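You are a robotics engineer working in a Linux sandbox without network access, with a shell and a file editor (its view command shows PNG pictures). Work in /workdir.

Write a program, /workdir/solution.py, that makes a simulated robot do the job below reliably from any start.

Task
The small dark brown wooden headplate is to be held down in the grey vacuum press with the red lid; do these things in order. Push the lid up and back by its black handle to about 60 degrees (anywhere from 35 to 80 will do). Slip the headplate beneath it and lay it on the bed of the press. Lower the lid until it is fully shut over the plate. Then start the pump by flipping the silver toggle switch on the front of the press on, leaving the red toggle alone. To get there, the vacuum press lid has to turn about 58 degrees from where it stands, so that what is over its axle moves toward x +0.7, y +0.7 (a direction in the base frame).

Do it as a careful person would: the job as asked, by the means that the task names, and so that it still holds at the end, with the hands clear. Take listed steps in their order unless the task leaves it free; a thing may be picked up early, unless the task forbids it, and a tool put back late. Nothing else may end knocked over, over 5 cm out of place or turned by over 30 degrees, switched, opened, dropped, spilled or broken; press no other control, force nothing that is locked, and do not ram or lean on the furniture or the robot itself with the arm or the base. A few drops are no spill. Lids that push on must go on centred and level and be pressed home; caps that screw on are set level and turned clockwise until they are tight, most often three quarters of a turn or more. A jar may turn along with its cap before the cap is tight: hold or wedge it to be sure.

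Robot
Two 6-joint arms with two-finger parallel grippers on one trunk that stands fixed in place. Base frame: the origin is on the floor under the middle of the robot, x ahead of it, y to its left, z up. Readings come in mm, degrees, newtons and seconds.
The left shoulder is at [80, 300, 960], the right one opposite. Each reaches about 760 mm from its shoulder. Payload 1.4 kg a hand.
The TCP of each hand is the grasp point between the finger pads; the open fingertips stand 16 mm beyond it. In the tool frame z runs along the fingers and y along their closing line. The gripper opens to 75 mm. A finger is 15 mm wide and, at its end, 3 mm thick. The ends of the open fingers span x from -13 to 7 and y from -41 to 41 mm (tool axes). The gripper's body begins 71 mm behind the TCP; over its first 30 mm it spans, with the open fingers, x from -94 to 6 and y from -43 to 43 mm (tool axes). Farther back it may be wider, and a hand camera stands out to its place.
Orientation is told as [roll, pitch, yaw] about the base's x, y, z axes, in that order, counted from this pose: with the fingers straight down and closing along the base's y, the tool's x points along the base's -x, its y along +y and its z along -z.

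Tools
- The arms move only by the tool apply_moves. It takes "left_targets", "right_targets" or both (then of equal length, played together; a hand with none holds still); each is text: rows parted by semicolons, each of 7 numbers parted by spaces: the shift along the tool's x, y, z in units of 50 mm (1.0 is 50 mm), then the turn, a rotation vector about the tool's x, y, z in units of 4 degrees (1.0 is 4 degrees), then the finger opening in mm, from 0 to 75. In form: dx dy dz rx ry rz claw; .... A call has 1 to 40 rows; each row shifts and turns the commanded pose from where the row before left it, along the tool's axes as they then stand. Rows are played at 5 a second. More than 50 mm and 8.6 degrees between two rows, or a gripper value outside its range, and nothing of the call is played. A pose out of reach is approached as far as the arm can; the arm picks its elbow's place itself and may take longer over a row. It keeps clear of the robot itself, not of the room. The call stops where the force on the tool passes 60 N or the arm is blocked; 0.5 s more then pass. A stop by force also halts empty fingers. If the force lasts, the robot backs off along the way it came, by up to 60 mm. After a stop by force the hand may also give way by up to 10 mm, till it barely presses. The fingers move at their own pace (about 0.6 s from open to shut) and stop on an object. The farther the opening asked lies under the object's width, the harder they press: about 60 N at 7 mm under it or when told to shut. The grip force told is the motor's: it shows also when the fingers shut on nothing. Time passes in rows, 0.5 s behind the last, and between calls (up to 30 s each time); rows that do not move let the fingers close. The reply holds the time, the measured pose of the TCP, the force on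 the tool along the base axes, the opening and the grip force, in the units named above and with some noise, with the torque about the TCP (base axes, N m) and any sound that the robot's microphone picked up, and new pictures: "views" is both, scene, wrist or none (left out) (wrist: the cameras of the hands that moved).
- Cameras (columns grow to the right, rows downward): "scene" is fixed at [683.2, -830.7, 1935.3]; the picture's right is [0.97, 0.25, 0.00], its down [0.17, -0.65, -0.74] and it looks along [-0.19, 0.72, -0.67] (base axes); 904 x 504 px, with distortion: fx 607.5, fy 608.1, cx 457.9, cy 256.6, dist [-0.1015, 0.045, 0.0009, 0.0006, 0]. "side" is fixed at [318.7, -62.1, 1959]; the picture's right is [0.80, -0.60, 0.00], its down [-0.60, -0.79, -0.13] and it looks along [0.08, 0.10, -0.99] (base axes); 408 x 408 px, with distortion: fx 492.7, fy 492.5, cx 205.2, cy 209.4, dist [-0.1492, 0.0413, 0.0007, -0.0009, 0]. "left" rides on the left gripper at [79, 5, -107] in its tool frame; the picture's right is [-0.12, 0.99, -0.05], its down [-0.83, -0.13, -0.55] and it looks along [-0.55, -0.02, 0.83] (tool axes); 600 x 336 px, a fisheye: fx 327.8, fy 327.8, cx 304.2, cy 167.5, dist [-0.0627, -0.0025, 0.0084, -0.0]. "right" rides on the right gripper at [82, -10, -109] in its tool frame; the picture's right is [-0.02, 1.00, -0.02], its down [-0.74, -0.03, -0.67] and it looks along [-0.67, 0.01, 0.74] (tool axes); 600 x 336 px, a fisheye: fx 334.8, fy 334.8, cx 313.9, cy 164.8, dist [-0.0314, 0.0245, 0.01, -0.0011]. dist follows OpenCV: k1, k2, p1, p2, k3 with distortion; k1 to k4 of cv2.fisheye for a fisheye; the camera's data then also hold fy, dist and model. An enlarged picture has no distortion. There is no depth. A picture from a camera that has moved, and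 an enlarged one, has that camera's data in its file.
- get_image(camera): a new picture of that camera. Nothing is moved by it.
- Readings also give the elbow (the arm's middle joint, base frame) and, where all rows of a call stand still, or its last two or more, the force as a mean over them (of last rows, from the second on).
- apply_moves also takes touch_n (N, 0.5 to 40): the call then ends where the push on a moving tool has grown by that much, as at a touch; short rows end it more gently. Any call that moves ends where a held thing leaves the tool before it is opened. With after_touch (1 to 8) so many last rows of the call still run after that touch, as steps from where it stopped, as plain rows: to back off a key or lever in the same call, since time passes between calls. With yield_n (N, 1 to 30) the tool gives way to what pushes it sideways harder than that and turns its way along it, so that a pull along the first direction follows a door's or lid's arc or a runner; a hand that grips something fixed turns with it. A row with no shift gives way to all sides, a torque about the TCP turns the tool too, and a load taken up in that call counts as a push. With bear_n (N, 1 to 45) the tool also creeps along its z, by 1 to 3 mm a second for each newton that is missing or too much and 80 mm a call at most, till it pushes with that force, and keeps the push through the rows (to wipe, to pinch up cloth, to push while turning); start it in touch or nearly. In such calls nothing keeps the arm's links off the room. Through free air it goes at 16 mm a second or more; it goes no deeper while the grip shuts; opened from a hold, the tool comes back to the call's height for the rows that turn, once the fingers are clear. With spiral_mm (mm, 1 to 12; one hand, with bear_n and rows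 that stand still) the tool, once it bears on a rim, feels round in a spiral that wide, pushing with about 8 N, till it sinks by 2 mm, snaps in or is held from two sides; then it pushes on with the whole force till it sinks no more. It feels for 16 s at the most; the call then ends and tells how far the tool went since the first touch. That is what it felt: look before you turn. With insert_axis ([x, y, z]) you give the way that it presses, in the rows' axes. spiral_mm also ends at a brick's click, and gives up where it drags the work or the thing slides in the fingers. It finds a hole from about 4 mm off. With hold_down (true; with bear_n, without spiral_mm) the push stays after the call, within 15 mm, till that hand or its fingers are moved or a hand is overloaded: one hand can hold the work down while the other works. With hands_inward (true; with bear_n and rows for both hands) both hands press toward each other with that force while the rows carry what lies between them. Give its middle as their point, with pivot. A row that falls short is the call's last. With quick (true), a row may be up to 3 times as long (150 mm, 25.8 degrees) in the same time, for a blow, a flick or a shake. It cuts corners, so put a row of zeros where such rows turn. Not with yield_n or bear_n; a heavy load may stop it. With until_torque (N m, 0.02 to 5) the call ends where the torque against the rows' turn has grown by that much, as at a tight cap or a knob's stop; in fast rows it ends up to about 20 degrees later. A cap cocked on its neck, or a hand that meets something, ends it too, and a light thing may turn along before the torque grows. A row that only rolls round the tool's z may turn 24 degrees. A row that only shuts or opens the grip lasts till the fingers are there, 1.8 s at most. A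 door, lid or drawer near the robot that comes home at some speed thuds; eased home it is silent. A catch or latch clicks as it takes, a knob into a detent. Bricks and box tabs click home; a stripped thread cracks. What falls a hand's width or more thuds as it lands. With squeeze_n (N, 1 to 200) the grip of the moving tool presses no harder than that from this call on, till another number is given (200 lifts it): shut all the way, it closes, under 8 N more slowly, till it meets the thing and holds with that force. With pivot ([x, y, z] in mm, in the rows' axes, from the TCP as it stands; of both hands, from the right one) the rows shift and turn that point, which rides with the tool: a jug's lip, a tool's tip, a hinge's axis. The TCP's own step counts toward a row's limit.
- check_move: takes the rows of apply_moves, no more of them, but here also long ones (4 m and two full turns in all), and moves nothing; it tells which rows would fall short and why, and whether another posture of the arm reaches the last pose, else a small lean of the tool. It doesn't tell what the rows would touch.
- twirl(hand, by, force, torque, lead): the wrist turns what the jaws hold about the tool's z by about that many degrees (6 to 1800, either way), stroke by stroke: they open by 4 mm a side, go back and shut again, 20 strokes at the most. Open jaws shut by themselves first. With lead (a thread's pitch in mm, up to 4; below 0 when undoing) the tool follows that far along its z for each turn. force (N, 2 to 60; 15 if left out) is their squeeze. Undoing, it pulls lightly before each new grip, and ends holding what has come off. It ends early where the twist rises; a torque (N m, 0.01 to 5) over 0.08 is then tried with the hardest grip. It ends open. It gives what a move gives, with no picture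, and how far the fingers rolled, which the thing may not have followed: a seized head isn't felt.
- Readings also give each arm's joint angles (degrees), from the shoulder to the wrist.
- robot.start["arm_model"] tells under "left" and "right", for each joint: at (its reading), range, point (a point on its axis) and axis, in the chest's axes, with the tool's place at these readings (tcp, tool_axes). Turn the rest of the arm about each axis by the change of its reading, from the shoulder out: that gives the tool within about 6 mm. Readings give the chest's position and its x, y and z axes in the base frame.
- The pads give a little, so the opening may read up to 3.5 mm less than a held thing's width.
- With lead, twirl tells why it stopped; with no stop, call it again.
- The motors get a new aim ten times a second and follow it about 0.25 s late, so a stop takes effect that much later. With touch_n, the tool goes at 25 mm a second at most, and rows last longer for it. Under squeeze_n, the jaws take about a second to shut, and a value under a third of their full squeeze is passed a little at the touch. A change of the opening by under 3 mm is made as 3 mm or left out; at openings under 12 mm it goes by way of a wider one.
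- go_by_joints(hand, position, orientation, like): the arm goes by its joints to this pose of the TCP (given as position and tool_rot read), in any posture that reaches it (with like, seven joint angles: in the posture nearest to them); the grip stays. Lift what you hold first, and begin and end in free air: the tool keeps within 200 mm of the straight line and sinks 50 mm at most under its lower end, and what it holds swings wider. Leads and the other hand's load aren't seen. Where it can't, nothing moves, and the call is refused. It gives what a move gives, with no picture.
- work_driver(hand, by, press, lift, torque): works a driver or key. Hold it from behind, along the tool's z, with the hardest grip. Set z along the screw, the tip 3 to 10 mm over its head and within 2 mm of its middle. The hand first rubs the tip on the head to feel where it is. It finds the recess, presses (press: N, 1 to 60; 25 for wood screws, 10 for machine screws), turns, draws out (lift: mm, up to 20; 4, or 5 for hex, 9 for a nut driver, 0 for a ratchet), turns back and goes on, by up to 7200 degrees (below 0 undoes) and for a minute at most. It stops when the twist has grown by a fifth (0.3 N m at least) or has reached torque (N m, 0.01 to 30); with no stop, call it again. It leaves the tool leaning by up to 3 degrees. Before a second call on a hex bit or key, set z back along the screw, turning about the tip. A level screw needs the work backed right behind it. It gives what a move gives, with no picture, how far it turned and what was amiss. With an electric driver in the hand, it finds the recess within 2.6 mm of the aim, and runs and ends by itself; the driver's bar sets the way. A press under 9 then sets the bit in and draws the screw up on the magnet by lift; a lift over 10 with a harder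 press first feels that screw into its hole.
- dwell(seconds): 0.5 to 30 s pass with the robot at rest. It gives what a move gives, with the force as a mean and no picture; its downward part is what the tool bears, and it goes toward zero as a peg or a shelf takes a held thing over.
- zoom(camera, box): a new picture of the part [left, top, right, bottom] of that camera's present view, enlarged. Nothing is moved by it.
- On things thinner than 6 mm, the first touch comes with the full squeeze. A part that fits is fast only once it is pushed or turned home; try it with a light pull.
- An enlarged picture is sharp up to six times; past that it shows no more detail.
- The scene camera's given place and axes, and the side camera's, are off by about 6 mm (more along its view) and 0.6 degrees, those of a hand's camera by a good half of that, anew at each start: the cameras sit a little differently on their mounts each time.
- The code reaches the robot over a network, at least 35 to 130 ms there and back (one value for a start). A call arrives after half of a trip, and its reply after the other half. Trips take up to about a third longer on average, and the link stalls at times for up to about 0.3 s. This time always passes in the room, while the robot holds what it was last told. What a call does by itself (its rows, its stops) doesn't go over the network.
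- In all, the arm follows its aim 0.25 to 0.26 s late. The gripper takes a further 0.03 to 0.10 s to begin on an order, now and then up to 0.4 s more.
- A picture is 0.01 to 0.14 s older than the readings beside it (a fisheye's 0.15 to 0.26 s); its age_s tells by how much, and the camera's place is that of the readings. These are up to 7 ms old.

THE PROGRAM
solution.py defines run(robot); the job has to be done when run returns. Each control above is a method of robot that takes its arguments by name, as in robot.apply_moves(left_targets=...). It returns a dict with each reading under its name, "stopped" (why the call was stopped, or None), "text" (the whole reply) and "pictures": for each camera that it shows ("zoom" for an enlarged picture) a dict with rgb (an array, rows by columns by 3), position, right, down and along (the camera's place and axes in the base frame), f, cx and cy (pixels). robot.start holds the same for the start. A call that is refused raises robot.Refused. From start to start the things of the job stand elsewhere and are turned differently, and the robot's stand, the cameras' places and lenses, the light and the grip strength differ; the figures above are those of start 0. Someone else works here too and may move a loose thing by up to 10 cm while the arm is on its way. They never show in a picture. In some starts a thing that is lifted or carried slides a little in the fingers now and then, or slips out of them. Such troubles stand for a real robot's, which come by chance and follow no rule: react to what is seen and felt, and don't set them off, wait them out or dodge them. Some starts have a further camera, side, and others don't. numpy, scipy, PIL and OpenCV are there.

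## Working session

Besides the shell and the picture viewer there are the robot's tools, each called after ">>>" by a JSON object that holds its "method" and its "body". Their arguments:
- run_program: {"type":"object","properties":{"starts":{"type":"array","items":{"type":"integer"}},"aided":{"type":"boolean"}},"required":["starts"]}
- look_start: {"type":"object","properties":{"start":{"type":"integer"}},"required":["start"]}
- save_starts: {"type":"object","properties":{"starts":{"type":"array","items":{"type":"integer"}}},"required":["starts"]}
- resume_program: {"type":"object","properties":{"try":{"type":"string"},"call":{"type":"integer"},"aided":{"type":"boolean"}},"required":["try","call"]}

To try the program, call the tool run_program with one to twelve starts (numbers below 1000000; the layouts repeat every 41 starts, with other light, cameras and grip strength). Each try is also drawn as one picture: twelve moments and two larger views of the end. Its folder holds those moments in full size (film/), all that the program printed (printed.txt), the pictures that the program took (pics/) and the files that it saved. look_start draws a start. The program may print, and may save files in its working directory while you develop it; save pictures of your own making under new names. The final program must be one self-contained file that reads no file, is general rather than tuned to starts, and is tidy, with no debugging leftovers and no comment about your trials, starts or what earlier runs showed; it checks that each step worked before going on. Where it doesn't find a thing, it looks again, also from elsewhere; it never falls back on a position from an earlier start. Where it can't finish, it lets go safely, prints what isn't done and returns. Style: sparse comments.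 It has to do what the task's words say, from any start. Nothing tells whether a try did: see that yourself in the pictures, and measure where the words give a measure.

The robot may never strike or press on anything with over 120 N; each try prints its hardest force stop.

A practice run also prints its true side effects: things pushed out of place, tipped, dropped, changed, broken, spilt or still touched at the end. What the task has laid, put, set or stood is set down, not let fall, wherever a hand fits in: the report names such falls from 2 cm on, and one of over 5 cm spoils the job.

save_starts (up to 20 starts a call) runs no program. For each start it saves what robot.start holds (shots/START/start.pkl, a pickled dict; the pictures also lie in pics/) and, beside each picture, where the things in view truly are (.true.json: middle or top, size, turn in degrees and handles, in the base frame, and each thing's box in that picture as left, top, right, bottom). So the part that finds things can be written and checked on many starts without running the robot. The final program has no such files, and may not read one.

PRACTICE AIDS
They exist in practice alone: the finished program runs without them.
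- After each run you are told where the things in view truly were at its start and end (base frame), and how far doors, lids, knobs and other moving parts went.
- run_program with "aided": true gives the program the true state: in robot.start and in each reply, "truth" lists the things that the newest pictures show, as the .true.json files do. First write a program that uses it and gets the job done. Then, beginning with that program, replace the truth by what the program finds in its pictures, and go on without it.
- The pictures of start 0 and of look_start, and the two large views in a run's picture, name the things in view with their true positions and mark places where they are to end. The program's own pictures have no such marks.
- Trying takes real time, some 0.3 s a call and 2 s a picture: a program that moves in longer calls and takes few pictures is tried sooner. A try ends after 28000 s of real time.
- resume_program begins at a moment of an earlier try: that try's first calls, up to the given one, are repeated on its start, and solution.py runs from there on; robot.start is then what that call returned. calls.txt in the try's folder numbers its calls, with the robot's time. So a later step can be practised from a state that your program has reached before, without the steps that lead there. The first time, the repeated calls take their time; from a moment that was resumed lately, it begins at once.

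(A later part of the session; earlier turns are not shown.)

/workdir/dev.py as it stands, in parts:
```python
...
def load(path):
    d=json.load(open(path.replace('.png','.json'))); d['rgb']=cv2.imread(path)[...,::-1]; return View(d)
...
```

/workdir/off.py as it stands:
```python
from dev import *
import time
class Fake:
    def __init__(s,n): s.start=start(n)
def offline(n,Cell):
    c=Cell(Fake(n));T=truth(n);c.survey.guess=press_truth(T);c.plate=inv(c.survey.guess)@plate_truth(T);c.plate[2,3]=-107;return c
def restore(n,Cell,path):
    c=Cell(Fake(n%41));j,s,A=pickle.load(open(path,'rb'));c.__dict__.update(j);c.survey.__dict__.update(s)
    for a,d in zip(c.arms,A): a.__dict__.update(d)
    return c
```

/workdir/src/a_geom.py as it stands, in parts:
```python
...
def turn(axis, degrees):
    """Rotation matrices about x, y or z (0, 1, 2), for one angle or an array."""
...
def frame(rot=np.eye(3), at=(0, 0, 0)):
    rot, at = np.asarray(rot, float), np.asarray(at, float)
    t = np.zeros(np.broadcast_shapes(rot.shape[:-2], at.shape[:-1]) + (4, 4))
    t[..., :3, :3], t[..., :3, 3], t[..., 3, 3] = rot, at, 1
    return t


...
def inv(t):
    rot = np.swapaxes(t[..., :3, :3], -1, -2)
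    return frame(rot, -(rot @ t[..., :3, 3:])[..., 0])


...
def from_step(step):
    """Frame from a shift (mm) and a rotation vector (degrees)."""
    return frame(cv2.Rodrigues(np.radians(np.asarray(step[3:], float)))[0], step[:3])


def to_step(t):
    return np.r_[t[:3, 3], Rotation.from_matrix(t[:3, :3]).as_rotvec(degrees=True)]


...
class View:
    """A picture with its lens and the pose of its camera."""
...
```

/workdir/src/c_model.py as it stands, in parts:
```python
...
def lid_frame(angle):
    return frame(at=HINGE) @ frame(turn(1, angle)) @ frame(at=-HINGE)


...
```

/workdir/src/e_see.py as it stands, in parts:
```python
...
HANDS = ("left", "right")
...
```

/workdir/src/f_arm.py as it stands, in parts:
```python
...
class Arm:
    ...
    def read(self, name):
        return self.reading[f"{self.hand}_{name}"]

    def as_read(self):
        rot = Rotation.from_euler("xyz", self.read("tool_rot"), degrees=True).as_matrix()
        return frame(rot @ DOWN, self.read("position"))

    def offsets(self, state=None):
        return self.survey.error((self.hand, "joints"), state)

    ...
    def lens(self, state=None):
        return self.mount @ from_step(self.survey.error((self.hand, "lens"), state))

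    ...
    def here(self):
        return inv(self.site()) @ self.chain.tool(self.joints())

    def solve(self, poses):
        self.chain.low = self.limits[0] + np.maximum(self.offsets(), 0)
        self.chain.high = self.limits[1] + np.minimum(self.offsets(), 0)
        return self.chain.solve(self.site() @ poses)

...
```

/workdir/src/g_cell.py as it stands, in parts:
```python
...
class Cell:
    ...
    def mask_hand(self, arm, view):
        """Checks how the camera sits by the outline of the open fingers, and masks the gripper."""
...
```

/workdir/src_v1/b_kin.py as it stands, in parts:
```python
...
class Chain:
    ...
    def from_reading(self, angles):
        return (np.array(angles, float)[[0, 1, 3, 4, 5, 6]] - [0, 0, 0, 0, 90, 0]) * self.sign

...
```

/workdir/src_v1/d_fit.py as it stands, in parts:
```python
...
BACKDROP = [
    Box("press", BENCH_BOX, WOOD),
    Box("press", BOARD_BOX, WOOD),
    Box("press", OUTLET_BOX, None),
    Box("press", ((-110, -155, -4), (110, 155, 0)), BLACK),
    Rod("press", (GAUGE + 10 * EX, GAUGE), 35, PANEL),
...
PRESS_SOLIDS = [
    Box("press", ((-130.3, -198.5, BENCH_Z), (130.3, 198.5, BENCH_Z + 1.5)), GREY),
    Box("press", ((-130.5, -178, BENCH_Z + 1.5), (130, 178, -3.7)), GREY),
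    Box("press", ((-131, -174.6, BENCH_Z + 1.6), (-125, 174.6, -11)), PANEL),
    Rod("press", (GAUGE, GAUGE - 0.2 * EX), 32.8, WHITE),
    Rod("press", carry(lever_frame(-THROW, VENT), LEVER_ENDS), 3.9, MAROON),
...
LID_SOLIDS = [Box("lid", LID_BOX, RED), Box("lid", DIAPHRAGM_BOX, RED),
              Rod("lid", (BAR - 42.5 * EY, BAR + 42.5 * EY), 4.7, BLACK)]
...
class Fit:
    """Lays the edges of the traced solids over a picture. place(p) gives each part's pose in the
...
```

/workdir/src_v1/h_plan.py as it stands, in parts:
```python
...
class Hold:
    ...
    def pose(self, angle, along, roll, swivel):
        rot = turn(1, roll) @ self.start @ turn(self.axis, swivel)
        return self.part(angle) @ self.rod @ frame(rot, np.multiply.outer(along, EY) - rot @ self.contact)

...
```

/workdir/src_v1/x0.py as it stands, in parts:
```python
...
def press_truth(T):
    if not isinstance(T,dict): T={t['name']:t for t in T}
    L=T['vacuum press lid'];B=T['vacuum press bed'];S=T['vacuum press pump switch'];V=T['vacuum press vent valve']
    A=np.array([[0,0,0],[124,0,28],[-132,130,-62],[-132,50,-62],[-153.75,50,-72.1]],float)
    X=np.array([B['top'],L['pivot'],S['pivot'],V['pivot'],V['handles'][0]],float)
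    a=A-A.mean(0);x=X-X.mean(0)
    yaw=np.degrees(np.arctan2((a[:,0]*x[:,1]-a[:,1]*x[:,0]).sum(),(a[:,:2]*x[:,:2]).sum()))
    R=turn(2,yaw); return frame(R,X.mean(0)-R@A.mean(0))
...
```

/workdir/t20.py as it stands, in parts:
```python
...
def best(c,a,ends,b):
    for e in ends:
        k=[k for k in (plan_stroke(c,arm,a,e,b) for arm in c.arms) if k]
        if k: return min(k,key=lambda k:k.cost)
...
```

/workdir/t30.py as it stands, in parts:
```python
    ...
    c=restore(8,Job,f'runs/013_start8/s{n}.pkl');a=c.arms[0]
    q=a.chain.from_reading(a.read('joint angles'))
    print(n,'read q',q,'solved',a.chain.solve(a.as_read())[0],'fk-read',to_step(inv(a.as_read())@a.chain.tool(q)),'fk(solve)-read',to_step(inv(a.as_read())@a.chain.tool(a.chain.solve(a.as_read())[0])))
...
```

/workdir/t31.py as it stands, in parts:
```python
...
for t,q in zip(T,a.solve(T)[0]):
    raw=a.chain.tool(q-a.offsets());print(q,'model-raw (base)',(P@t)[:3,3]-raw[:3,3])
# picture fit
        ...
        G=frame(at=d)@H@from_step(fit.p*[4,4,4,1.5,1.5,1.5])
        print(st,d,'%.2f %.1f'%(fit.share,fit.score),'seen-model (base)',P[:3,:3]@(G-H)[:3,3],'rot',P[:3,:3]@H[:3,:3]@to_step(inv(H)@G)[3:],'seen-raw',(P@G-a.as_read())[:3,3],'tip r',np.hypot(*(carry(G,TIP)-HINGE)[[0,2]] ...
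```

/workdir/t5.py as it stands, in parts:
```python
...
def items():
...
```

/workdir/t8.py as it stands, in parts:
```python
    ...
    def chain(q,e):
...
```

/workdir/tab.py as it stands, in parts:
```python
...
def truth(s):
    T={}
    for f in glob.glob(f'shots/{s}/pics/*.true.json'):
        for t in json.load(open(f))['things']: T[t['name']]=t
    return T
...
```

```bash
cd /workdir && ./mk z_dbg; cat > t32.py <<'E'
from off import *
from i_job import *
import os
np.set_printoptions(precision=1,suppress=True,linewidth=200)
R=[]
for run in sys.argv[1:]:
    s=int(run.split('start')[1])
    c=restore(s,Job,f'runs/{run}/s999.pkl');hand,out=pickle.load(open(f'runs/{run}/sweep.pkl','rb'));a=c.arms[HANDS.index(hand)];P=press_truth(truth(s))
    print(s,hand,a.offsets())
    for pic,rd in out:
        a.reading=rd;v=View(pic);H=a.here();a.sightings=9;c.mask_hand(a,v);best=None
        d0=(inv(P)@a.as_read()-H)[:3,3]
        for k in (0,.5,1):
            def G(p): return frame(at=k*d0)@H@from_step(p*[5,5,5,.7,.7,.7])
            def place(p):
                press=inv(G(p)@a.lens());return {'press':press,'lid':press}
            fit=Fit(v,PRESS_SOLIDS+LID_SOLIDS,BACKDROP,place,6)
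            if best is None or fit.score>best[0]: best=fit.score,fit.share,G(fit.p)
        g=P@best[2];q=a.chain.from_reading(a.read('joint angles'));S=turn(2,-q[0])
        qt=a.chain.solve(g)[0];qr=a.chain.solve(a.as_read())[0]
        print(q.round(),'%.2f %3.0f'%best[1::-1],'seen-raw',S@(g-a.as_read())[:3,3],'model-raw',S@(P@H-a.as_read())[:3,3],'rot',S@P[:3,:3]@H[:3,:3]@to_step(inv(H)@best[2])[3:],'dq',qt-qr)
        R.append((s,hand,q,a.as_read(),g,best[0]))
pickle.dump(R,open('v/sweep.pkl','wb'))
E
python t32.py 017_start8 017_start25
```

```text
8 left [ 0.3  0.1 -0.  -4.6 -1.  -6.5]
[-27.  56.  82. -59. -59. -91.] 1.00 216 seen-raw [-29.4  -2.6  21.9] model-raw [-25.9  -3.4  20.8] rot [ 0.2 -0.2  0.4] dq [ -0.7  -3.6   7.6 -10.1  -2.   -5.1]
[-28.  66.  64. -51. -60. -91.] 0.97 198 seen-raw [-28.5  -2.1  20. ] model-raw [-25.7  -3.5  20.7] rot [ 0.2 -0.1  0.3] dq [ -0.5  -4.3   9.4 -10.9  -1.8  -5.4]
[-28.  70.  54. -44. -60. -92.] 0.98 188 seen-raw [-24.6  -1.6  16. ] model-raw [-25.5  -3.5  20.8] rot [0.  0.2 0. ] dq [ -0.4  -4.3   9.8 -10.7  -1.5  -5.8]
[-28.  74.  46. -40. -60. -92.] 0.96 179 seen-raw [-21.1  -1.5  12.7] model-raw [-25.5  -3.4  20.8] rot [-0.1  0.5  0.1] dq [ -0.4  -3.9   9.5 -10.2  -1.6  -6. ]
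[-28.  77.  41. -38. -59. -92.] 0.92 163 seen-raw [-19.5  -1.1  10.8] model-raw [-25.6  -3.3  20.9] rot [-0.2  0.5 -0.1] dq [ -0.4  -3.9   9.9 -10.2  -1.4  -6.4]
[-28.  80.  35. -36. -59. -92.] 0.88 146 seen-raw [-18.1   0.5   8.3] model-raw [-25.8  -3.3  20.9] rot [-0.2  0.7 -0.2] dq [ -0.2  -4.2  10.9 -10.6  -1.1  -6.6]
[-28.  83.  29. -32. -59. -92.] 0.86 141 seen-raw [-14.1   0.9   6. ] model-raw [-25.6  -3.3  20.9] rot [-0.2  0.9  0.2] dq [-0.2 -3.2  9.  -9.6 -1.6 -6.4]
[-28.  86.  22. -28. -59. -92.] 0.87 138 seen-raw [-11.5   1.6   3.8] model-raw [-25.6  -3.3  20.9] rot [-0.4  1.1  0.4] dq [-0.2 -2.7  8.2 -8.9 -1.7 -6.7]
[-19.  28.  85.  20. -31. -84.] 0.96 182 seen-raw [-5.4 -3.5 21.4] model-raw [-3.7 -0.5 19.8] rot [ 0.2 -0.2 -0. ] dq [-0.9 -4.8  6.5 -6.3 -2.  -7. ]
[-18.  38.  64.  31. -31. -84.] 0.97 184 seen-raw [-6.6 -4.3 21.5] model-raw [-4.2 -0.4 20.2] rot [ 0.1 -0.2 -0. ] dq [-0.9 -5.8  8.9 -7.6 -2.  -7. ]
[-18.  43.  54.  35. -30. -83.] 0.96 195 seen-raw [-2.9 -3.  17.9] model-raw [-3.9 -0.3 20. ] rot [ 0.1  0.1 -0.1] dq [-0.7 -5.5  9.3 -8.2 -1.7 -6.9]
[-18.  47.  46.  39. -30. -83.] 0.96 202 seen-raw [ 0.2 -2.  14.7] model-raw [-3.8 -0.3 19.9] rot [-0.   0.3 -0.1] dq [-0.5 -5.3 10.  -8.9 -1.5 -6.9]
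[-18.  50.  41.  42. -30. -83.] 0.95 205 seen-raw [ 2.7 -1.3 12.6] model-raw [-3.8 -0.3 19.9] rot [-0.1  0.5 -0.2] dq [-0.4 -4.9  9.8 -8.9 -1.3 -6.8]
[-18.  54.  34.  45. -31. -83.] 0.94 202 seen-raw [ 5.6 -0.4  9.9] model-raw [-3.9 -0.3 19.9] rot [-0.1  0.8 -0.2] dq [-0.3 -4.6  9.9 -9.1 -1.2 -6.8]
[-18.  57.  28.  49. -30. -83.] 0.96 213 seen-raw [8.5 0.5 7.1] model-raw [-3.8 -0.2 19.9] rot [-0.2  0.9 -0.2] dq [-0.2 -4.7 10.9 -9.9 -1.1 -6.7]
[-18.  59.  22.  52. -30. -83.] 0.96 215 seen-raw [10.6  1.2  5.8] model-raw [-3.8 -0.2 19.9] rot [-0.2  1.  -0.1] dq [ -0.1  -4.6  11.2 -10.1  -1.   -6.7]
[-18.  26.  84.  37. -25. -24.] 0.92 159 seen-raw [-0.7 -6.1 11.3] model-raw [ 0.2 -4.1 10. ] rot [ 0.4 -0.4 -0.2] dq [-0.9 -4.9  6.6 -6.7 -1.9 -6.9]
[-17.  34.  65.  47. -24. -23.] 0.93 180 seen-raw [-1.3 -6.3 11.8] model-raw [-0.  -4.  10.3] rot [ 0.1 -0.3 -0.1] dq [-0.7 -5.7  8.3 -7.4 -1.6 -7. ]
[-17.  42.  52.  54. -24. -23.] 0.94 192 seen-raw [ 2.5 -5.6  8.5] model-raw [ 0.2 -3.9  9.9] rot [-0.  -0.  -0.2] dq [-0.5 -5.4  9.1 -8.2 -1.4 -6.9]
[-17.  44.  47.  56. -24. -23.] 0.93 191 seen-raw [ 4.6 -5.2  6.6] model-raw [ 0.2 -3.9  9.9] rot [ 0.   0.1 -0.1] dq [-0.5 -5.1  9.1 -8.4 -1.5 -7. ]
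[-17.  48.  39.  60. -24. -23.] 0.94 202 seen-raw [ 7.9 -4.4  3.7] model-raw [ 0.1 -3.9 10. ] rot [-0.1  0.5 -0.1] dq [-0.4 -4.7  9.3 -8.7 -1.3 -6.9]
[-17.  50.  36.  61. -24. -23.] 0.95 207 seen-raw [ 9.2 -4.1  2.8] model-raw [ 0.1 -3.9 10. ] rot [-0.1  0.6 -0.1] dq [-0.4 -4.4  9.1 -8.6 -1.3 -6.9]
[-17.  53.  30.  64. -24. -23.] 0.94 209 seen-raw [12.1 -3.6  0.3] model-raw [ 0.1 -3.9 10.1] rot [-0.1  0.7  0. ] dq [-0.3 -4.   9.1 -8.8 -1.3 -7. ]
[-17.  55.  26.  66. -24. -23.] 0.93 210 seen-raw [13.7 -2.9 -0.8] model-raw [ 0.1 -3.9 10.1] rot [-0.1  0.9  0.1] dq [-0.2 -3.6  8.7 -8.7 -1.2 -6.9]
25 right [ 0.1 -0.1 -0.2  4.3  0.4  0.1]
[   4.  -11.   84.   33.   -2. -108.] 0.96 125 seen-raw [  7.1  -5.3 -19.4] model-raw [  5.7  -4.1 -16.5] rot [0.5 0.1 0. ] dq [-0.8  2.  -0.7  2.7 -0.4  0.1]
[   5.   -0.   63.   42.   -1. -108.] 0.93  72 seen-raw [  7.6  -4.9 -18.5] model-raw [  5.8  -4.1 -16.6] rot [ 0.4  0.2 -0. ] dq [-0.7  2.2 -1.6  3.4 -0.1  0.1]
[   5.    3.   55.   46.   -1. -109.] 0.89  66 seen-raw [  7.2  -3.  -18.3] model-raw [  5.6  -4.  -16.6] rot [0.4 0.1 0.1] dq [-0.3  2.2 -1.7  3.5  0.1  0.2]
[   5.    8.   47.   51.   -1. -109.] 0.92  60 seen-raw [  6.7  -3.8 -19. ] model-raw [  5.4  -4.  -16.6] rot [ 0.4  0.  -0. ] dq [-0.4  1.9 -1.3  3.2  0.1  0.2]
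[   5.   10.   41.   54.   -1. -108.] 0.90  60 seen-raw [  6.5  -4.3 -18.6] model-raw [  5.3  -4.  -16.6] rot [ 0.3  0.1 -0.1] dq [-0.5  2.1 -1.8  3.5  0.2  0.2]
[   5.   13.   36.   56.   -1. -108.] 0.89  58 seen-raw [  6.4  -3.9 -18.7] model-raw [  5.3  -4.  -16.6] rot [ 0.4  0.  -0.1] dq [-0.4  2.3 -2.1  3.7  0.3  0.2]
[   5.   17.   28.   60.   -1. -108.] 0.90  58 seen-raw [  6.5  -3.8 -18.8] model-raw [  5.2  -4.  -16.6] rot [ 0.4  0.1 -0.1] dq [-0.4  3.  -3.7  4.5  0.2  0.2]
[   5.   20.   23.   62.   -1. -108.] 0.88  57 seen-raw [  4.3  -2.4 -20.3] model-raw [  5.2  -3.9 -16.6] rot [0.4 0.2 0.1] dq [-0.2  1.3 -0.5  3.2  0.2  0.3]
[  6.   1.  84.  45.   4. -98.] 0.98  83 seen-raw [  1.   -4.2 -14.2] model-raw [ -0.1  -5.  -12.4] rot [ 0.4 -0.   0.2] dq [-0.6  2.3 -1.9  3.3 -0.2 -0.2]
[  6.  10.  65.  55.   4. -98.] 0.97  86 seen-raw [  1.5  -2.8 -14. ] model-raw [ -0.6  -4.8 -12.2] rot [0.4 0.1 0.3] dq [-0.4  2.7 -2.9  4.  -0.1 -0.1]
[  6.  16.  54.  61.   4. -98.] 0.94  81 seen-raw [  1.5  -3.8 -13.3] model-raw [ -0.8  -4.9 -12. ] rot [0.4 0.1 0.1] dq [-0.4  3.4 -4.5  4.9  0.  -0.1]
[  6.  19.  48.  64.   4. -98.] 0.95  84 seen-raw [  1.4  -4.4 -13.2] model-raw [ -0.9  -4.9 -12. ] rot [0.4 0.1 0.1] dq [-0.5  3.8 -5.4  5.4 -0.1 -0.1]
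[  6.  23.  39.  68.   4. -98.] 0.90  76 seen-raw [  1.5  -3.5 -13.9] model-raw [ -1.   -4.8 -12. ] rot [0.5 0.2 0.1] dq [-0.4  4.8 -7.2  6.3 -0.  -0. ]
[  6.  25.  35.  70.   4. -98.] 0.82  64 seen-raw [ -0.1  -2.6 -14.4] model-raw [ -1.   -4.8 -12. ] rot [0.3 0.4 0.2] dq [-0.3  5.1 -8.1  7.1  0.1 -0.1]
[  6.  29.  28.  74.   4. -98.] 0.74  51 seen-raw [ -3.6   1.1 -16.9] model-raw [ -1.1  -4.8 -12. ] rot [0.5 0.5 0.4] dq [ 0.2  3.3 -4.7  5.7  0.2  0.2]
[  6.  32.  22.  77.   4. -98.] 0.68  40 seen-raw [ -6.3   2.9 -18.1] model-raw [ -1.1  -4.8 -12. ] rot [0.5 0.6 0.4] dq [0.5 0.7 0.2 3.5 0.4 0.5]
[ 26.   6.  84.  45.  58. -95.] 0.97  87 seen-raw [ 3.9 -6.7 -5.3] model-raw [ 1.8 -7.7 -5.3] rot [ 0.  -0.   0.4] dq [-1.   1.7 -1.3  1.6 -0.2 -2.1]
[ 26.  18.  66.  53.  58. -96.] 0.96  56 seen-raw [ 3.4 -6.2 -5.5] model-raw [ 1.6 -7.7 -5.1] rot [ 0.  -0.1  0.5] dq [-0.9  1.7 -1.5  1.9 -0.2 -2. ]
[ 26.  22.  54.  61.  58. -95.] 0.95  55 seen-raw [ 3.3 -6.5 -5.3] model-raw [ 1.4 -7.6 -5. ] rot [ 0.1 -0.1  0.5] dq [-0.9  1.8 -2.   2.1 -0.2 -2. ]
[ 26.  27.  46.  64.  58. -95.] 0.93  58 seen-raw [ 3.9 -6.8 -5.6] model-raw [ 1.3 -7.6 -4.9] rot [ 0.  -0.   0.4] dq [-0.9  2.4 -3.   2.7 -0.1 -1.9]
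[ 26.  30.  40.  68.  58. -95.] 0.92  56 seen-raw [ 4.  -5.6 -5.5] model-raw [ 1.3 -7.6 -4.9] rot [-0.1  0.   0.5] dq [-0.7  2.7 -3.6  3.1  0.1 -1.9]
[ 26.  33.  34.  71.  58. -95.] 0.92  56 seen-raw [ 3.  -4.8 -6.3] model-raw [ 1.2 -7.5 -4.9] rot [0.  0.1 0.5] dq [-0.6  2.9 -4.1  3.7  0.1 -1.6]
[ 26.  34.  31.  72.  58. -95.] 0.87  51 seen-raw [ 1.9 -4.2 -7.6] model-raw [ 1.2 -7.5 -4.9] rot [0.4 0.1 0.6] dq [-0.6  2.7 -3.9  4.  -0.3 -1.3]
[ 26.  37.  25.  74.  58. -95.] 0.85  50 seen-raw [ 0.2 -1.8 -8.3] model-raw [ 1.2 -7.6 -5. ] rot [0.6 0.2 0.7] dq [-0.3  2.8 -4.4  5.  -0.4 -0.8]
```

```bash
cd /workdir && cat > t33.py <<'E'
from off import *
from i_job import *
np.set_printoptions(precision=1,suppress=True,linewidth=200)
R=pickle.load(open('v/sweep.pkl','rb'))
for s in (8,25):
    D=[r for r in R if r[0]==s];c=offline(s,Job);ch=c.arms[HANDS.index(D[0][1])].chain;home=c.arms[HANDS.index(D[0][1])].home
    raw=np.array([r[3] for r in D]);seen=np.array([r[4] for r in D]);q=ch.solve(raw)[0]
    O=frame(at=ch.tool(home)[:3,3])
    def model(p,kind,tool):
        A=O@from_step(p[:6])@inv(O);d=np.maximum(p[12]-q[:,2],0)[:,None]
        qc=q+d*{'none':[0,0,0,0,0,0],'clamp':[0,0,1,0,0,0],'keep pitch':[0,0,1,-1,0,0],'keep dir':[0,-.5,1,-.5,0,0],'free':[0,p[13],1,p[14],0,0]}[kind]
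        T=A@ch.tool(qc)@from_step(p[6:12]) if tool else A@ch.tool(qc+p[6:12])
        if kind=='none': return T
        return ch.tool(q+ch.solve(T)[0]-qc)
    for tool in (0,1):
      for kind in ('none','clamp','keep pitch','keep dir','free'):
        def res(p):
            M=model(p,kind,tool);r=np.array([to_step(inv(m)@t) for m,t in zip(M,seen)])*[1,1,1,4,4,4]
            return np.r_[r.ravel(),p[:3]/30,p[3:6]/3,p[6:9]/(30 if tool else .5),p[9:12]/5,(p[12]-60)/10,p[13:]/2]
        f=least_squares(res,np.r_[np.zeros(12),60,0,0]);r=f.fun[:144].reshape(-1,6)
        print(s,tool,kind,'rms',np.sqrt((r**2).mean(0)),f.x)
E
python t33.py
```

```text
8 0 none rms [1.6 4.2 5.3 1.6 1.5 1. ] [-18.7   1.3   0.6   1.2   2.    0.7   0.   -2.    3.   -7.4  -0.3  -6.5  60.    0.    0. ]
8 0 clamp rms [1.3 2.5 3.  1.2 0.9 1.8] [-26.5   4.2   1.    1.    0.6   0.9   0.    0.   -0.1  -5.5  -0.2  -5.9  69.8   0.    0. ]
8 0 keep pitch rms [1.8 2.7 3.4 1.6 1.3 1.1] [-30.    4.1  -5.5   1.1   2.    1.1   0.   -0.7  -0.8  -5.4   0.1  -6.1  65.5   0.    0. ]
8 0 keep dir rms [1.9 3.9 5.1 1.4 1.4 1. ] [-25.2   3.1  -3.9   1.4   2.7   0.9   0.   -1.6   1.   -6.7  -0.1  -6.3  45.5   0.    0. ]
8 0 free rms [1.3 1.3 1.  1.  1.1 1.4] [-16.    2.   13.   -0.   -1.4  -0.1  -0.    0.8   1.5  -5.2  -1.   -6.6  63.7   1.    0.4]
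8 1 none rms [3.5 4.6 6.8 2.7 3.9 0.9] [ -2.4  13.9   4.7   2.   -0.4  -2.   -8.2 -14.3   0.8   1.5  -2.7 -11.2  60.    0.    0. ]
8 1 clamp rms [3.  3.6 2.7 2.4 1.7 0.9] [-28.2  -4.   13.3  -0.9  -3.5  -0.9  -7.6  -2.3  14.1  -0.1  -1.   -7.5 112.7   0.    0. ]
8 1 keep pitch rms [3.3 3.1 2.5 2.2 2.1 1.2] [-38.1  -1.8  20.3  -0.   -2.6  -0.5  -7.5  -4.7  18.1   0.4  -1.5  -8.3 121.5   0.    0. ]
8 1 keep dir rms [4.2 4.9 5.5 2.4 3.2 0.9] [ -8.8   9.3  -1.8   1.2  -1.4  -1.5  -8.7 -12.6   3.8   1.1  -2.2 -10.1  60.9   0.    0. ]
8 1 free rms [2.3 3.2 2.2 1.8 1.3 1.6] [-47.8  -0.6  21.3  -1.9  -4.6   0.9  -4.1   1.5  25.5  -0.6  -0.5  -5.7 160.3  -0.3  -0.7]
25 0 none rms [1.8 1.6 1.  0.6 0.9 0.5] [14.1  1.3 -5.3  0.4 -0.2  0.5  0.   0.5 -1.3  5.   0.9  0.1 60.   0.   0. ]
25 0 clamp rms [1.6 1.  0.9 1.  0.8 0.4] [14.1  3.9 -2.9  0.7 -0.3  0.2  0.   0.2 -0.2  4.4  0.8 -0.1 43.8  0.   0. ]
25 0 keep pitch rms [1.5 0.9 0.9 0.7 0.8 0.5] [15.6  2.2 -3.5  0.6 -0.3  0.5  0.   0.1 -0.3  4.5  1.   0.  49.1  0.   0. ]
25 0 keep dir rms [1.7 0.9 1.2 0.7 0.9 0.4] [15.8  2.  -2.3  0.5 -0.6  0.3  0.   0.2 -0.2  4.5  0.8  0.1 40.4  0.   0. ]
25 0 free rms [1.2 0.7 0.5 0.6 0.8 0.7] [15.7  0.5 -3.5  0.4 -0.3  0.6  0.   0.2 -0.4  4.6  1.   0.2 35.2  1.5 -4.2]
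25 1 none rms [3.6 4.8 2.8 1.5 1.8 2.8] [-9.8 -5.2  2.2 -0.   3.3  1.2  2.2  5.5 -4.  -0.8  1.6  0.1 60.   0.   0. ]
25 1 clamp rms [2.  2.6 1.1 1.  1.2 0.5] [ -2.3  -4.3  -0.7  -0.3   3.6  -0.7  -1.3  -1.4  -0.5  -0.3   0.5  -0.2 138.5   0.    0. ]
25 1 keep pitch rms [2.9 4.6 1.3 0.9 1.8 2.5] [-10.1 -14.2   6.9  -0.4   3.9   1.8   0.9   0.9  -0.2  -0.4   2.1   0.7  80.3   0.    0. ]
25 1 keep dir rms [1.8 2.7 1.5 0.8 2.1 1.5] [-14.   -5.7  -2.6   0.    5.1   2.1   2.7  -6.4  -0.7   0.5   2.9   0.7 139.5   0.    0. ]
25 1 free rms [1.5 2.5 1.3 1.1 1.1 0.5] [ -1.   -3.8  -3.1  -0.    3.7  -0.7   0.   -2.    0.5  -0.3   0.7  -0.2 149.    0.1  -0.3]
```

```bash
cd /workdir && cat > t34.py <<'E'
from off import *
from i_job import *
np.set_printoptions(precision=1,suppress=True,linewidth=200)
R=pickle.load(open('v/sweep.pkl','rb'))
for s in (8,25):
    D=[r for r in R if r[0]==s];c=offline(s,Job);ch=c.arms[HANDS.index(D[0][1])].chain;home=c.arms[HANDS.index(D[0][1])].home
    raw=np.array([r[3] for r in D]);seen=np.array([r[4] for r in D]);q=ch.solve(raw)[0]
    O=frame(at=ch.base)
    def lin(q,p,k=1e-3): return (ch.solve(O@from_step(k*p[:6])@inv(O)@ch.tool(q))[0]-q)/k
    def model(p,kind,norm):
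        def sat(d):
            n=np.linalg.norm(d,norm[0],axis=1,keepdims=True)+1e-9
            return d*(np.minimum(1,p[12]/n) if norm[1]=='hard' else p[12]*np.tanh(n/p[12])/n)
        if kind=='read': d=sat(lin(q,p))
        if kind=='read+c': d=sat(lin(q+p[6:12],p))
        if kind=='exact': d=sat(lin(q+p[6:12],p,1))
        if kind=='true':
            d=0
            for _ in range(6):
                t=q+p[6:12]+d;t[:,2]=np.maximum(t[:,2],15);d=sat(lin(t,p))
        return ch.tool(q+p[6:12]+d)
    for norm in ((2,'hard'),(np.inf,'hard'),(2,'soft')):
      for kind in ('read','read+c','exact','true'):
        def res(p):
            M=frame(at=p[13:16])@model(p,kind,norm)@frame(at=p[16:]);r=np.array([to_step(inv(m)@t) for m,t in zip(M,seen)])*[1,1,1,4,4,4]
            return np.r_[r.ravel(),p[:3]/30,p[3:6]/3,p[6:9]/3,p[9:12]/8,(p[12]-11)/10,p[13:]/1]
        f=least_squares(res,np.r_[-20 if s==8 else 15,np.zeros(11),11,np.zeros(6)]);r=f.fun[:144].reshape(-1,6)
        print(s,norm,kind,'%.2f'%np.sqrt((r**2).mean()),f.x, 'home err',(model.__call__ and (O@from_step(f.x[:6])@inv(O)@ch.tool(home+f.x[6:12])-ch.tool(home))[:3,3]))
E
python t34.py
```

```text
8 (2, 'hard') read 0.70 [-19.6  -0.6   5.   -0.2  -1.4   0.1   0.1   1.1   1.2  -5.7  -1.   -6.5  10.2  -0.7  -0.5  -0.4  -0.7   0.3  -0. ] home err [-1.5 -1.8 -0.6]
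8 (2, 'hard') read+c 0.73 [-19.7  -0.2   5.9  -0.3  -1.4   0.1   0.1   1.1   1.3  -5.8  -1.   -6.5  10.2  -0.8  -0.7  -0.5  -0.7   0.2   0.1] home err [-1.6 -1.7 -0.3]
8 (2, 'hard') exact 0.73 [-22.6  -0.5   5.   -0.6  -2.    0.    0.1   2.    0.9  -5.7  -1.1  -6.5  11.4  -0.5  -0.   -0.4  -0.7   0.2   1.7] home err [-3.3 -2.4 -1.3]
8 (2, 'hard') true 0.76 [-21.4  -0.3   4.2  -0.5  -1.7   0.1   0.    1.4   1.4  -5.9  -1.1  -6.5  10.1  -1.1  -0.1  -0.5  -0.7   0.1   1.3] home err [-3.6 -2.  -2.3]
8 (inf, 'hard') read 0.70 [-18.8  -0.7   4.8  -0.2  -1.4   0.1   0.1   1.    1.3  -5.7  -1.   -6.5   7.3  -1.2  -0.4  -0.6  -0.7   0.3  -0.2] home err [-1.  -1.8 -0.6]
8 (inf, 'hard') read+c 0.73 [-18.9  -0.2   5.6  -0.3  -1.4   0.1   0.1   1.    1.3  -5.7  -1.   -6.5   7.3  -1.3  -0.6  -0.7  -0.7   0.2  -0.1] home err [-1.  -1.7 -0.3]
8 (inf, 'hard') exact 0.74 [-21.2  -0.6   4.9  -0.5  -1.8   0.    0.1   1.7   1.1  -5.7  -1.   -6.5   7.6  -1.2   0.   -0.6  -0.7   0.1   1.2] home err [-2.4 -2.4 -1.3]
8 (inf, 'hard') true 0.76 [-19.6  -0.4   4.1  -0.5  -1.6   0.1   0.1   1.1   1.6  -5.9  -1.   -6.5   6.6  -1.7  -0.   -0.7  -0.7   0.1   0.7] home err [-2.6 -2.  -2.2]
8 (2, 'soft') read 0.75 [-25.3  -1.1  11.   -0.3  -2.    0.    0.    0.4   2.7  -6.5  -1.1  -6.6   8.8  -0.7  -0.3  -0.6  -0.6   0.3   0.4] home err [-10.  -3.   7.]
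8 (2, 'soft') read+c 0.77 [-26.6  -0.7  12.3  -0.5  -2.1  -0.    0.1   0.7   2.5  -6.5  -1.1  -6.6   9.3  -0.8  -0.4  -0.6  -0.6   0.2   0.8] home err [-10.6  -3.1   8. ]
8 (2, 'soft') exact 0.81 [-31.4  -0.1  10.4  -1.2  -3.4  -0.4   0.2   1.8   2.3  -6.6  -1.2  -6.6  10.9  -0.3   0.3  -0.5  -0.5   0.2   2.7] home err [-13.9  -4.5   8.3]
8 (2, 'soft') true 0.79 [-30.7  -1.6  11.3  -1.   -3.   -0.1   0.    0.7   3.1  -6.8  -1.1  -6.6   8.3  -1.1   0.4  -0.6  -0.5   0.1   1.6] home err [-15.5  -4.7  10.2]
25 (2, 'hard') read 0.56 [16.1 -0.5 -4.5  0.3 -1.2 -0.7  0.8  0.6 -0.   4.5  0.5  0.2  7.2  0.2 -0.4 -0.6 -0.1 -0.2 -0.1] home err [-1.3  4.1  1.4]
25 (2, 'hard') read+c 0.57 [15.6 -0.1 -4.5  0.4 -1.1 -0.7  0.8  0.6 -0.1  4.4  0.5  0.1  7.   0.1 -0.4 -0.6 -0.3 -0.3 -0.2] home err [-1.5  4.5  1. ]
25 (2, 'hard') exact 0.70 [14.4 -1.3 -4.9  0.3 -1.1 -0.5  0.7  0.8 -0.4  4.6  0.5  0.2  6.5  0.4 -0.2 -0.3 -0.4 -0.2  0.2] home err [-1.6  3.1  1.1]
25 (2, 'hard') true 0.60 [13.6 -0.8 -5.6  0.2 -1.1 -0.5  0.6  0.8 -0.5  4.6  0.5  0.2  5.7  0.8 -0.5 -0.4  0.1 -0.4  0.4] home err [-2.   3.4  0.7]
25 (inf, 'hard') read 0.56 [16.2 -1.  -4.3  0.3 -1.2 -0.7  0.9  0.6 -0.1  4.5  0.5  0.2  6.6 -0.1 -0.2 -0.6 -0.2 -0.1 -0.2] home err [-0.9  3.6  1.5]
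25 (inf, 'hard') read+c 0.57 [15.7 -0.6 -4.3  0.4 -1.1 -0.7  0.8  0.7 -0.1  4.4  0.5  0.1  6.4 -0.1 -0.2 -0.6 -0.4 -0.2 -0.3] home err [-1.1  4.   1.2]
25 (inf, 'hard') exact 0.95 [14.9 -1.2 -2.4  0.5 -1.  -0.1  0.4  0.7 -0.1  4.4  0.7  0.1 10.  -0.1 -0.3 -1.1 -1.3  0.4  0.2] home err [-1.8  3.6  2.6]
25 (inf, 'hard') true 0.60 [13.6 -0.8 -5.6  0.2 -1.1 -0.5  0.6  0.8 -0.5  4.6  0.5  0.2  4.8  0.8 -0.5 -0.4  0.1 -0.4  0.4] home err [-2.   3.4  0.7]
25 (2, 'soft') read 0.59 [19.2 -0.  -4.9  0.3 -1.4 -1.3  1.3  0.5  0.2  4.5  0.5  0.1 14.5 -0.7 -0.5 -0.7 -0.2 -0.1 -0.4] home err [0.8 4.6 1.5]
25 (2, 'soft') read+c 0.61 [18.4  0.4 -5.   0.4 -1.2 -1.3  1.2  0.6 -0.   4.6  0.5  0.1 13.3 -0.6 -0.4 -0.8 -0.4 -0.2 -0.5] home err [0.8 4.8 1.3]
25 (2, 'soft') exact 0.72 [16.3 -1.3 -6.4  0.2 -1.3 -1.   1.   0.8 -0.5  4.8  0.4  0.2  7.4  0.6 -0.3 -0.4 -0.2 -0.4  0.4] home err [0.2 2.9 1.3]
25 (2, 'soft') true 0.62 [14.7 -1.3 -6.1  0.2 -1.2 -0.6  0.6  0.9 -0.5  4.7  0.4  0.2  7.6  0.9 -0.4 -0.5  0.2 -0.5  0.3] home err [-0.9  2.8  0.9]
```

```bash
cd /workdir && ls runs/013_start4/pics | head -12; ls runs | tr '\n' ' '; for r in runs/*; do echo -n "$(ls $r/pics | grep -c 'left.png\|right.png') "; done; grep -n "look left\|look right\| load " runs/013_start4/dbg.txt | wc -l
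```

```text
000_left.json
000_left.png
000_right.json
000_right.png
000_scene.json
000_scene.png
000_side.json
000_side.png
001_zoom.json
001_zoom.png
002_zoom.json
002_zoom.png
003_start6 003_start7 004_start7 005_start25 006_start1 006_start10 006_start25 006_start27 006_start3 006_start5 007_start10 007_start25 007_start5 008_start25 008_start5 009_start12 010_start10 010_start107 010_start2 010_start25 010_start27 010_start5 010_start53 010_start66 011_start0 011_start12 012_start1 012_start12 012_start2 012_start3 012_start5 012_start7 013_start17 013_start18 013_start22 013_start24 013_start28 013_start3 013_start4 013_start8 014_start8 015_start25 015_start3 016_start8 017_start25 017_start8 2 2 7 11 16 16 16 16 16 16 2 2 2 2 2 36 5 12 12 12 12 12 12 12 22 10 30 18 33 23 17 18 23 27 26 22 22 18 25 30 1 14 14 2 28 28 23
```

```bash
cd /workdir && cat > t35.py <<'E'
from off import *
from i_job import *
import re,os
from multiprocessing import Pool
def work(run):
    s=int(run.split('start')[1]);st=sorted(glob.glob(run+'/s*[0-9].pkl'))
    if not st or s>29: return []
    c=restore(s,Job,st[-1]);P=press_truth(truth(s));out=[]
    lids=sorted({round(float(x)/3)*3 for x in re.findall(r'look (?:left|right).*\[lid (-?[\d.]+)',open(run+'/dbg.txt').read())})
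    for f in sorted(glob.glob(run+'/pics/*_left.png')+glob.glob(run+'/pics/*_right.png')):
        if '/000_' in f: continue
        a=c.arms['right' in f];v=load(f);raw=v.pose@inv(a.mount);a.as_read=lambda:raw
        a.sightings=9
        for g in (75,60,30,5):
            a.reading=dict(a.reading);a.reading[a.hand+'_finger_gap']=g;c.mask_hand(a,v)
        H=a.here()@a.lens();best=None;W=np.array([5,5,5,.8,.8,.8])
        for lid in lids:
            def place(p):
                press=inv(H@from_step(p[:6]*W));return {'press':press,'lid':press@lid_frame(lid+(1.2 if lid else .01)*p[6])}
            fit=Fit(v,PRESS_SOLIDS+LID_SOLIDS,BACKDROP,place,7)
            if best is None or fit.score>best.score: best=fit
            if fit.share>.85: break
        if best.share>.7 and best.score>10:
            I=np.linalg.inv(best.spread[:6,:6]);J=I-.98*np.eye(6);p=np.linalg.solve(J,I@best.p[:6])
            out.append(dict(s=s,hand=a.hand,raw=raw,ref=P@H,p=p*W,root=np.linalg.cholesky(J).T/W,f=f,share=best.share))
    return out
with Pool(2) as p: R=sum(p.map(work,sorted(glob.glob('runs/01[1-3]_*')+glob.glob('runs/017_*')+glob.glob('runs/009_*')),1),[])
pickle.dump(R,open('v/cal.pkl','wb'));print(collections.Counter((r['s'],r['hand']) for r in R))
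E
export OMP_NUM_THREADS=1; time python t35.py
```

```text
Counter({(8, 'left'): 39, (25, 'right'): 26, (24, 'left'): 18, (17, 'right'): 16, (18, 'right'): 13, (28, 'right'): 13, (22, 'right'): 12, (3, 'left'): 11, (4, 'right'): 10, (22, 'left'): 3, (4, 'left'): 3, (18, 'left'): 2})
real	0m39.348s
user	1m14.351s
sys	0m0.447s
```

```bash
cd /workdir && cat > t36.py <<'E'
from off import *
from i_job import *
np.set_printoptions(precision=1,suppress=True,linewidth=200)
R=pickle.load(open('v/cal.pkl','rb'));A=[]
for key,n in collections.Counter((r['s'],r['hand']) for r in R).items():
    if n<8: continue
    D=[r for r in R if (r['s'],r['hand'])==key];a=offline(key[0],Job).arms[HANDS.index(key[1])]
    A.append((key,a,a.chain.solve(np.array([r['raw'] for r in D]))[0],inv(np.array([r['ref'] for r in D])),np.array([r['p'] for r in D]),np.array([r['root'] for r in D])))
def steps(T): return np.c_[T[:,:3,3],Rotation.from_matrix(T[:,:3,:3]).as_rotvec(degrees=True)]
def grav(ch,q):
    p=np.radians(np.cumsum(q[:,1:4],1)+[0,ch.crook,0]);h=np.sin(p[:,2])*(.4+.6*np.cos(np.radians(q[:,4])))
    t4=h;t3=(np.sin(p[:,1])*4+h)/5;t2=(np.sin(p[:,0])*7+5*t3)/12
    return np.c_[0*h,t2,t3,t4,0*h,0*h]
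def model(a,q,p,G):
    ch=a.chain;c=p[:6]+grav(ch,q)*np.r_[0,G[1:4],0,0];c0=p[:6]+grav(ch,a.home[None])[0]*np.r_[0,G[1:4],0,0]
    read,true=ch.tool([a.home,a.home+c0])[:,:3,3]
    k=1e-3;E=frame(at=read+k*(read-true))@from_step(k*p[6:12])@frame(at=-read)
    d=(ch.solve(E@ch.tool(q))[0]-q)/k
    d*=np.minimum(1,G[0]/(np.abs(d).max(1,keepdims=True)+1e-9))
    return frame(at=p[18:21])@ch.tool(q+c+d)@a.mount@from_step(p[12:18])
SD=np.array([1.5,1.5,1.5,4,2.5,4,6,6,6,1.5,1.5,1.5,2.5,2.5,3,.3,.3,.3,.3,.3,.3])
def fitall(G,show=False):
    tot=0;X=[]
    for key,a,q,ref,pm,root in A:
        def res(p):
            r=(root@(steps(ref@model(a,q,p,G))-pm)[...,None])[...,0]
            return np.r_[r.ravel(),p/SD]
        f=least_squares(res,np.zeros(21),loss='soft_l1',f_scale=2);tot+=f.cost;X.append(f.x)
        if show: print(key,'%.2f'%np.sqrt((f.fun[:-21]**2).mean()),f.x[:6],f.x[6:12],f.x[12:18])
    if show: print('mean',np.mean(X,0)[:18],'\nsd',np.std(X,0)[:18])
    return tot
for G in ([7,0,0,0],[100,0,0,0],[6,0,0,0],[8,0,0,0],[7,.5,0,0],[7,0,.5,0],[7,0,0,.5],[7,.5,.5,0]): print(G,round(fitall(G)))
fitall([7,0,0,0],True)
E
export OMP_NUM_THREADS=1; time python t36.py
```

```text
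[7, 0, 0, 0] 1202
[100, 0, 0, 0] 2976
[6, 0, 0, 0] 1224
[8, 0, 0, 0] 1197
[7, 0.5, 0, 0] 1210
[7, 0, 0.5, 0] 1193
[7, 0, 0, 0.5] 1214
[7, 0.5, 0.5, 0] 1207
(17, 'right') 2.11 [-0.1  0.9  0.2  1.8 -0.7  1.3] [-1.6  1.1 -0.6 -0.1 -1.4 -0.4] [-0.  -0.2 -0.2  0.1  0.1  0.1]
(18, 'right') 1.60 [0.7 0.6 0.5 1.9 3.6 0.8] [-1.7 -0.7  3.6  0.2 -1.2  0.5] [ 5.7 -6.2  4.7  0.1  0.4  0.1]
(22, 'right') 1.98 [0.3 1.1 0.5 2.2 1.1 1.7] [-3.9 -0.2  1.7  0.3 -1.1  0.3] [ 2.3  1.2 -6.3 -0.4 -0.2 -0.3]
(24, 'left') 2.99 [-1.6  1.8  0.   2.  -1.3 -0.8] [-2.   1.9  1.9  0.  -1.8  1.3] [ 0.6  0.6  8.3 -0.1  0.1 -0.1]
(28, 'right') 2.49 [-0.2  1.7 -0.7  0.6 -0.4 -0.5] [-3.  -1.5 -0.3 -0.4 -1.1 -0.2] [-3.2  1.4  1.6  0.2 -0.1  0.1]
(3, 'left') 1.45 [-0.2 -0.   0.3 -0.5 -1.6 -0.8] [ 0.1  0.8 -0.7 -0.1 -0.6 -0.3] [ 0.1  3.6  1.7 -0.3 -0.   0. ]
(4, 'right') 1.96 [-0.4 -0.5  1.   1.1 -0.6 -4. ] [-4.1 -0.   0.1 -0.4 -0.3 -0.6] [-0.8 -7.3  2.  -0.6 -0.   0. ]
(8, 'left') 2.84 [ 0.   1.3  0.9 -5.4 -0.9 -6.5] [ 0.9 -2.3 -3.5 -0.2 -1.6  0.3] [-0.2  2.   1.5  0.  -0.  -0.1]
(25, 'right') 0.76 [ 1.5  1.2  0.4  4.4  0.9 -0.1] [-2.8  4.2  0.2  0.6 -1.8 -1.4] [-2.1  1.2 -7.6 -0.2 -0.7 -0.4]
mean [-0.   0.9  0.4  0.9  0.  -1.  -2.   0.4  0.3 -0.  -1.2 -0.   0.3 -0.4  0.6 -0.1 -0.  -0.1] 
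sd [0.8 0.7 0.5 2.6 1.5 2.5 1.6 1.8 1.9 0.3 0.5 0.7 2.4 3.5 4.7 0.3 0.3 0.2]
real	0m20.367s
user	0m20.313s
sys	0m0.048s
```

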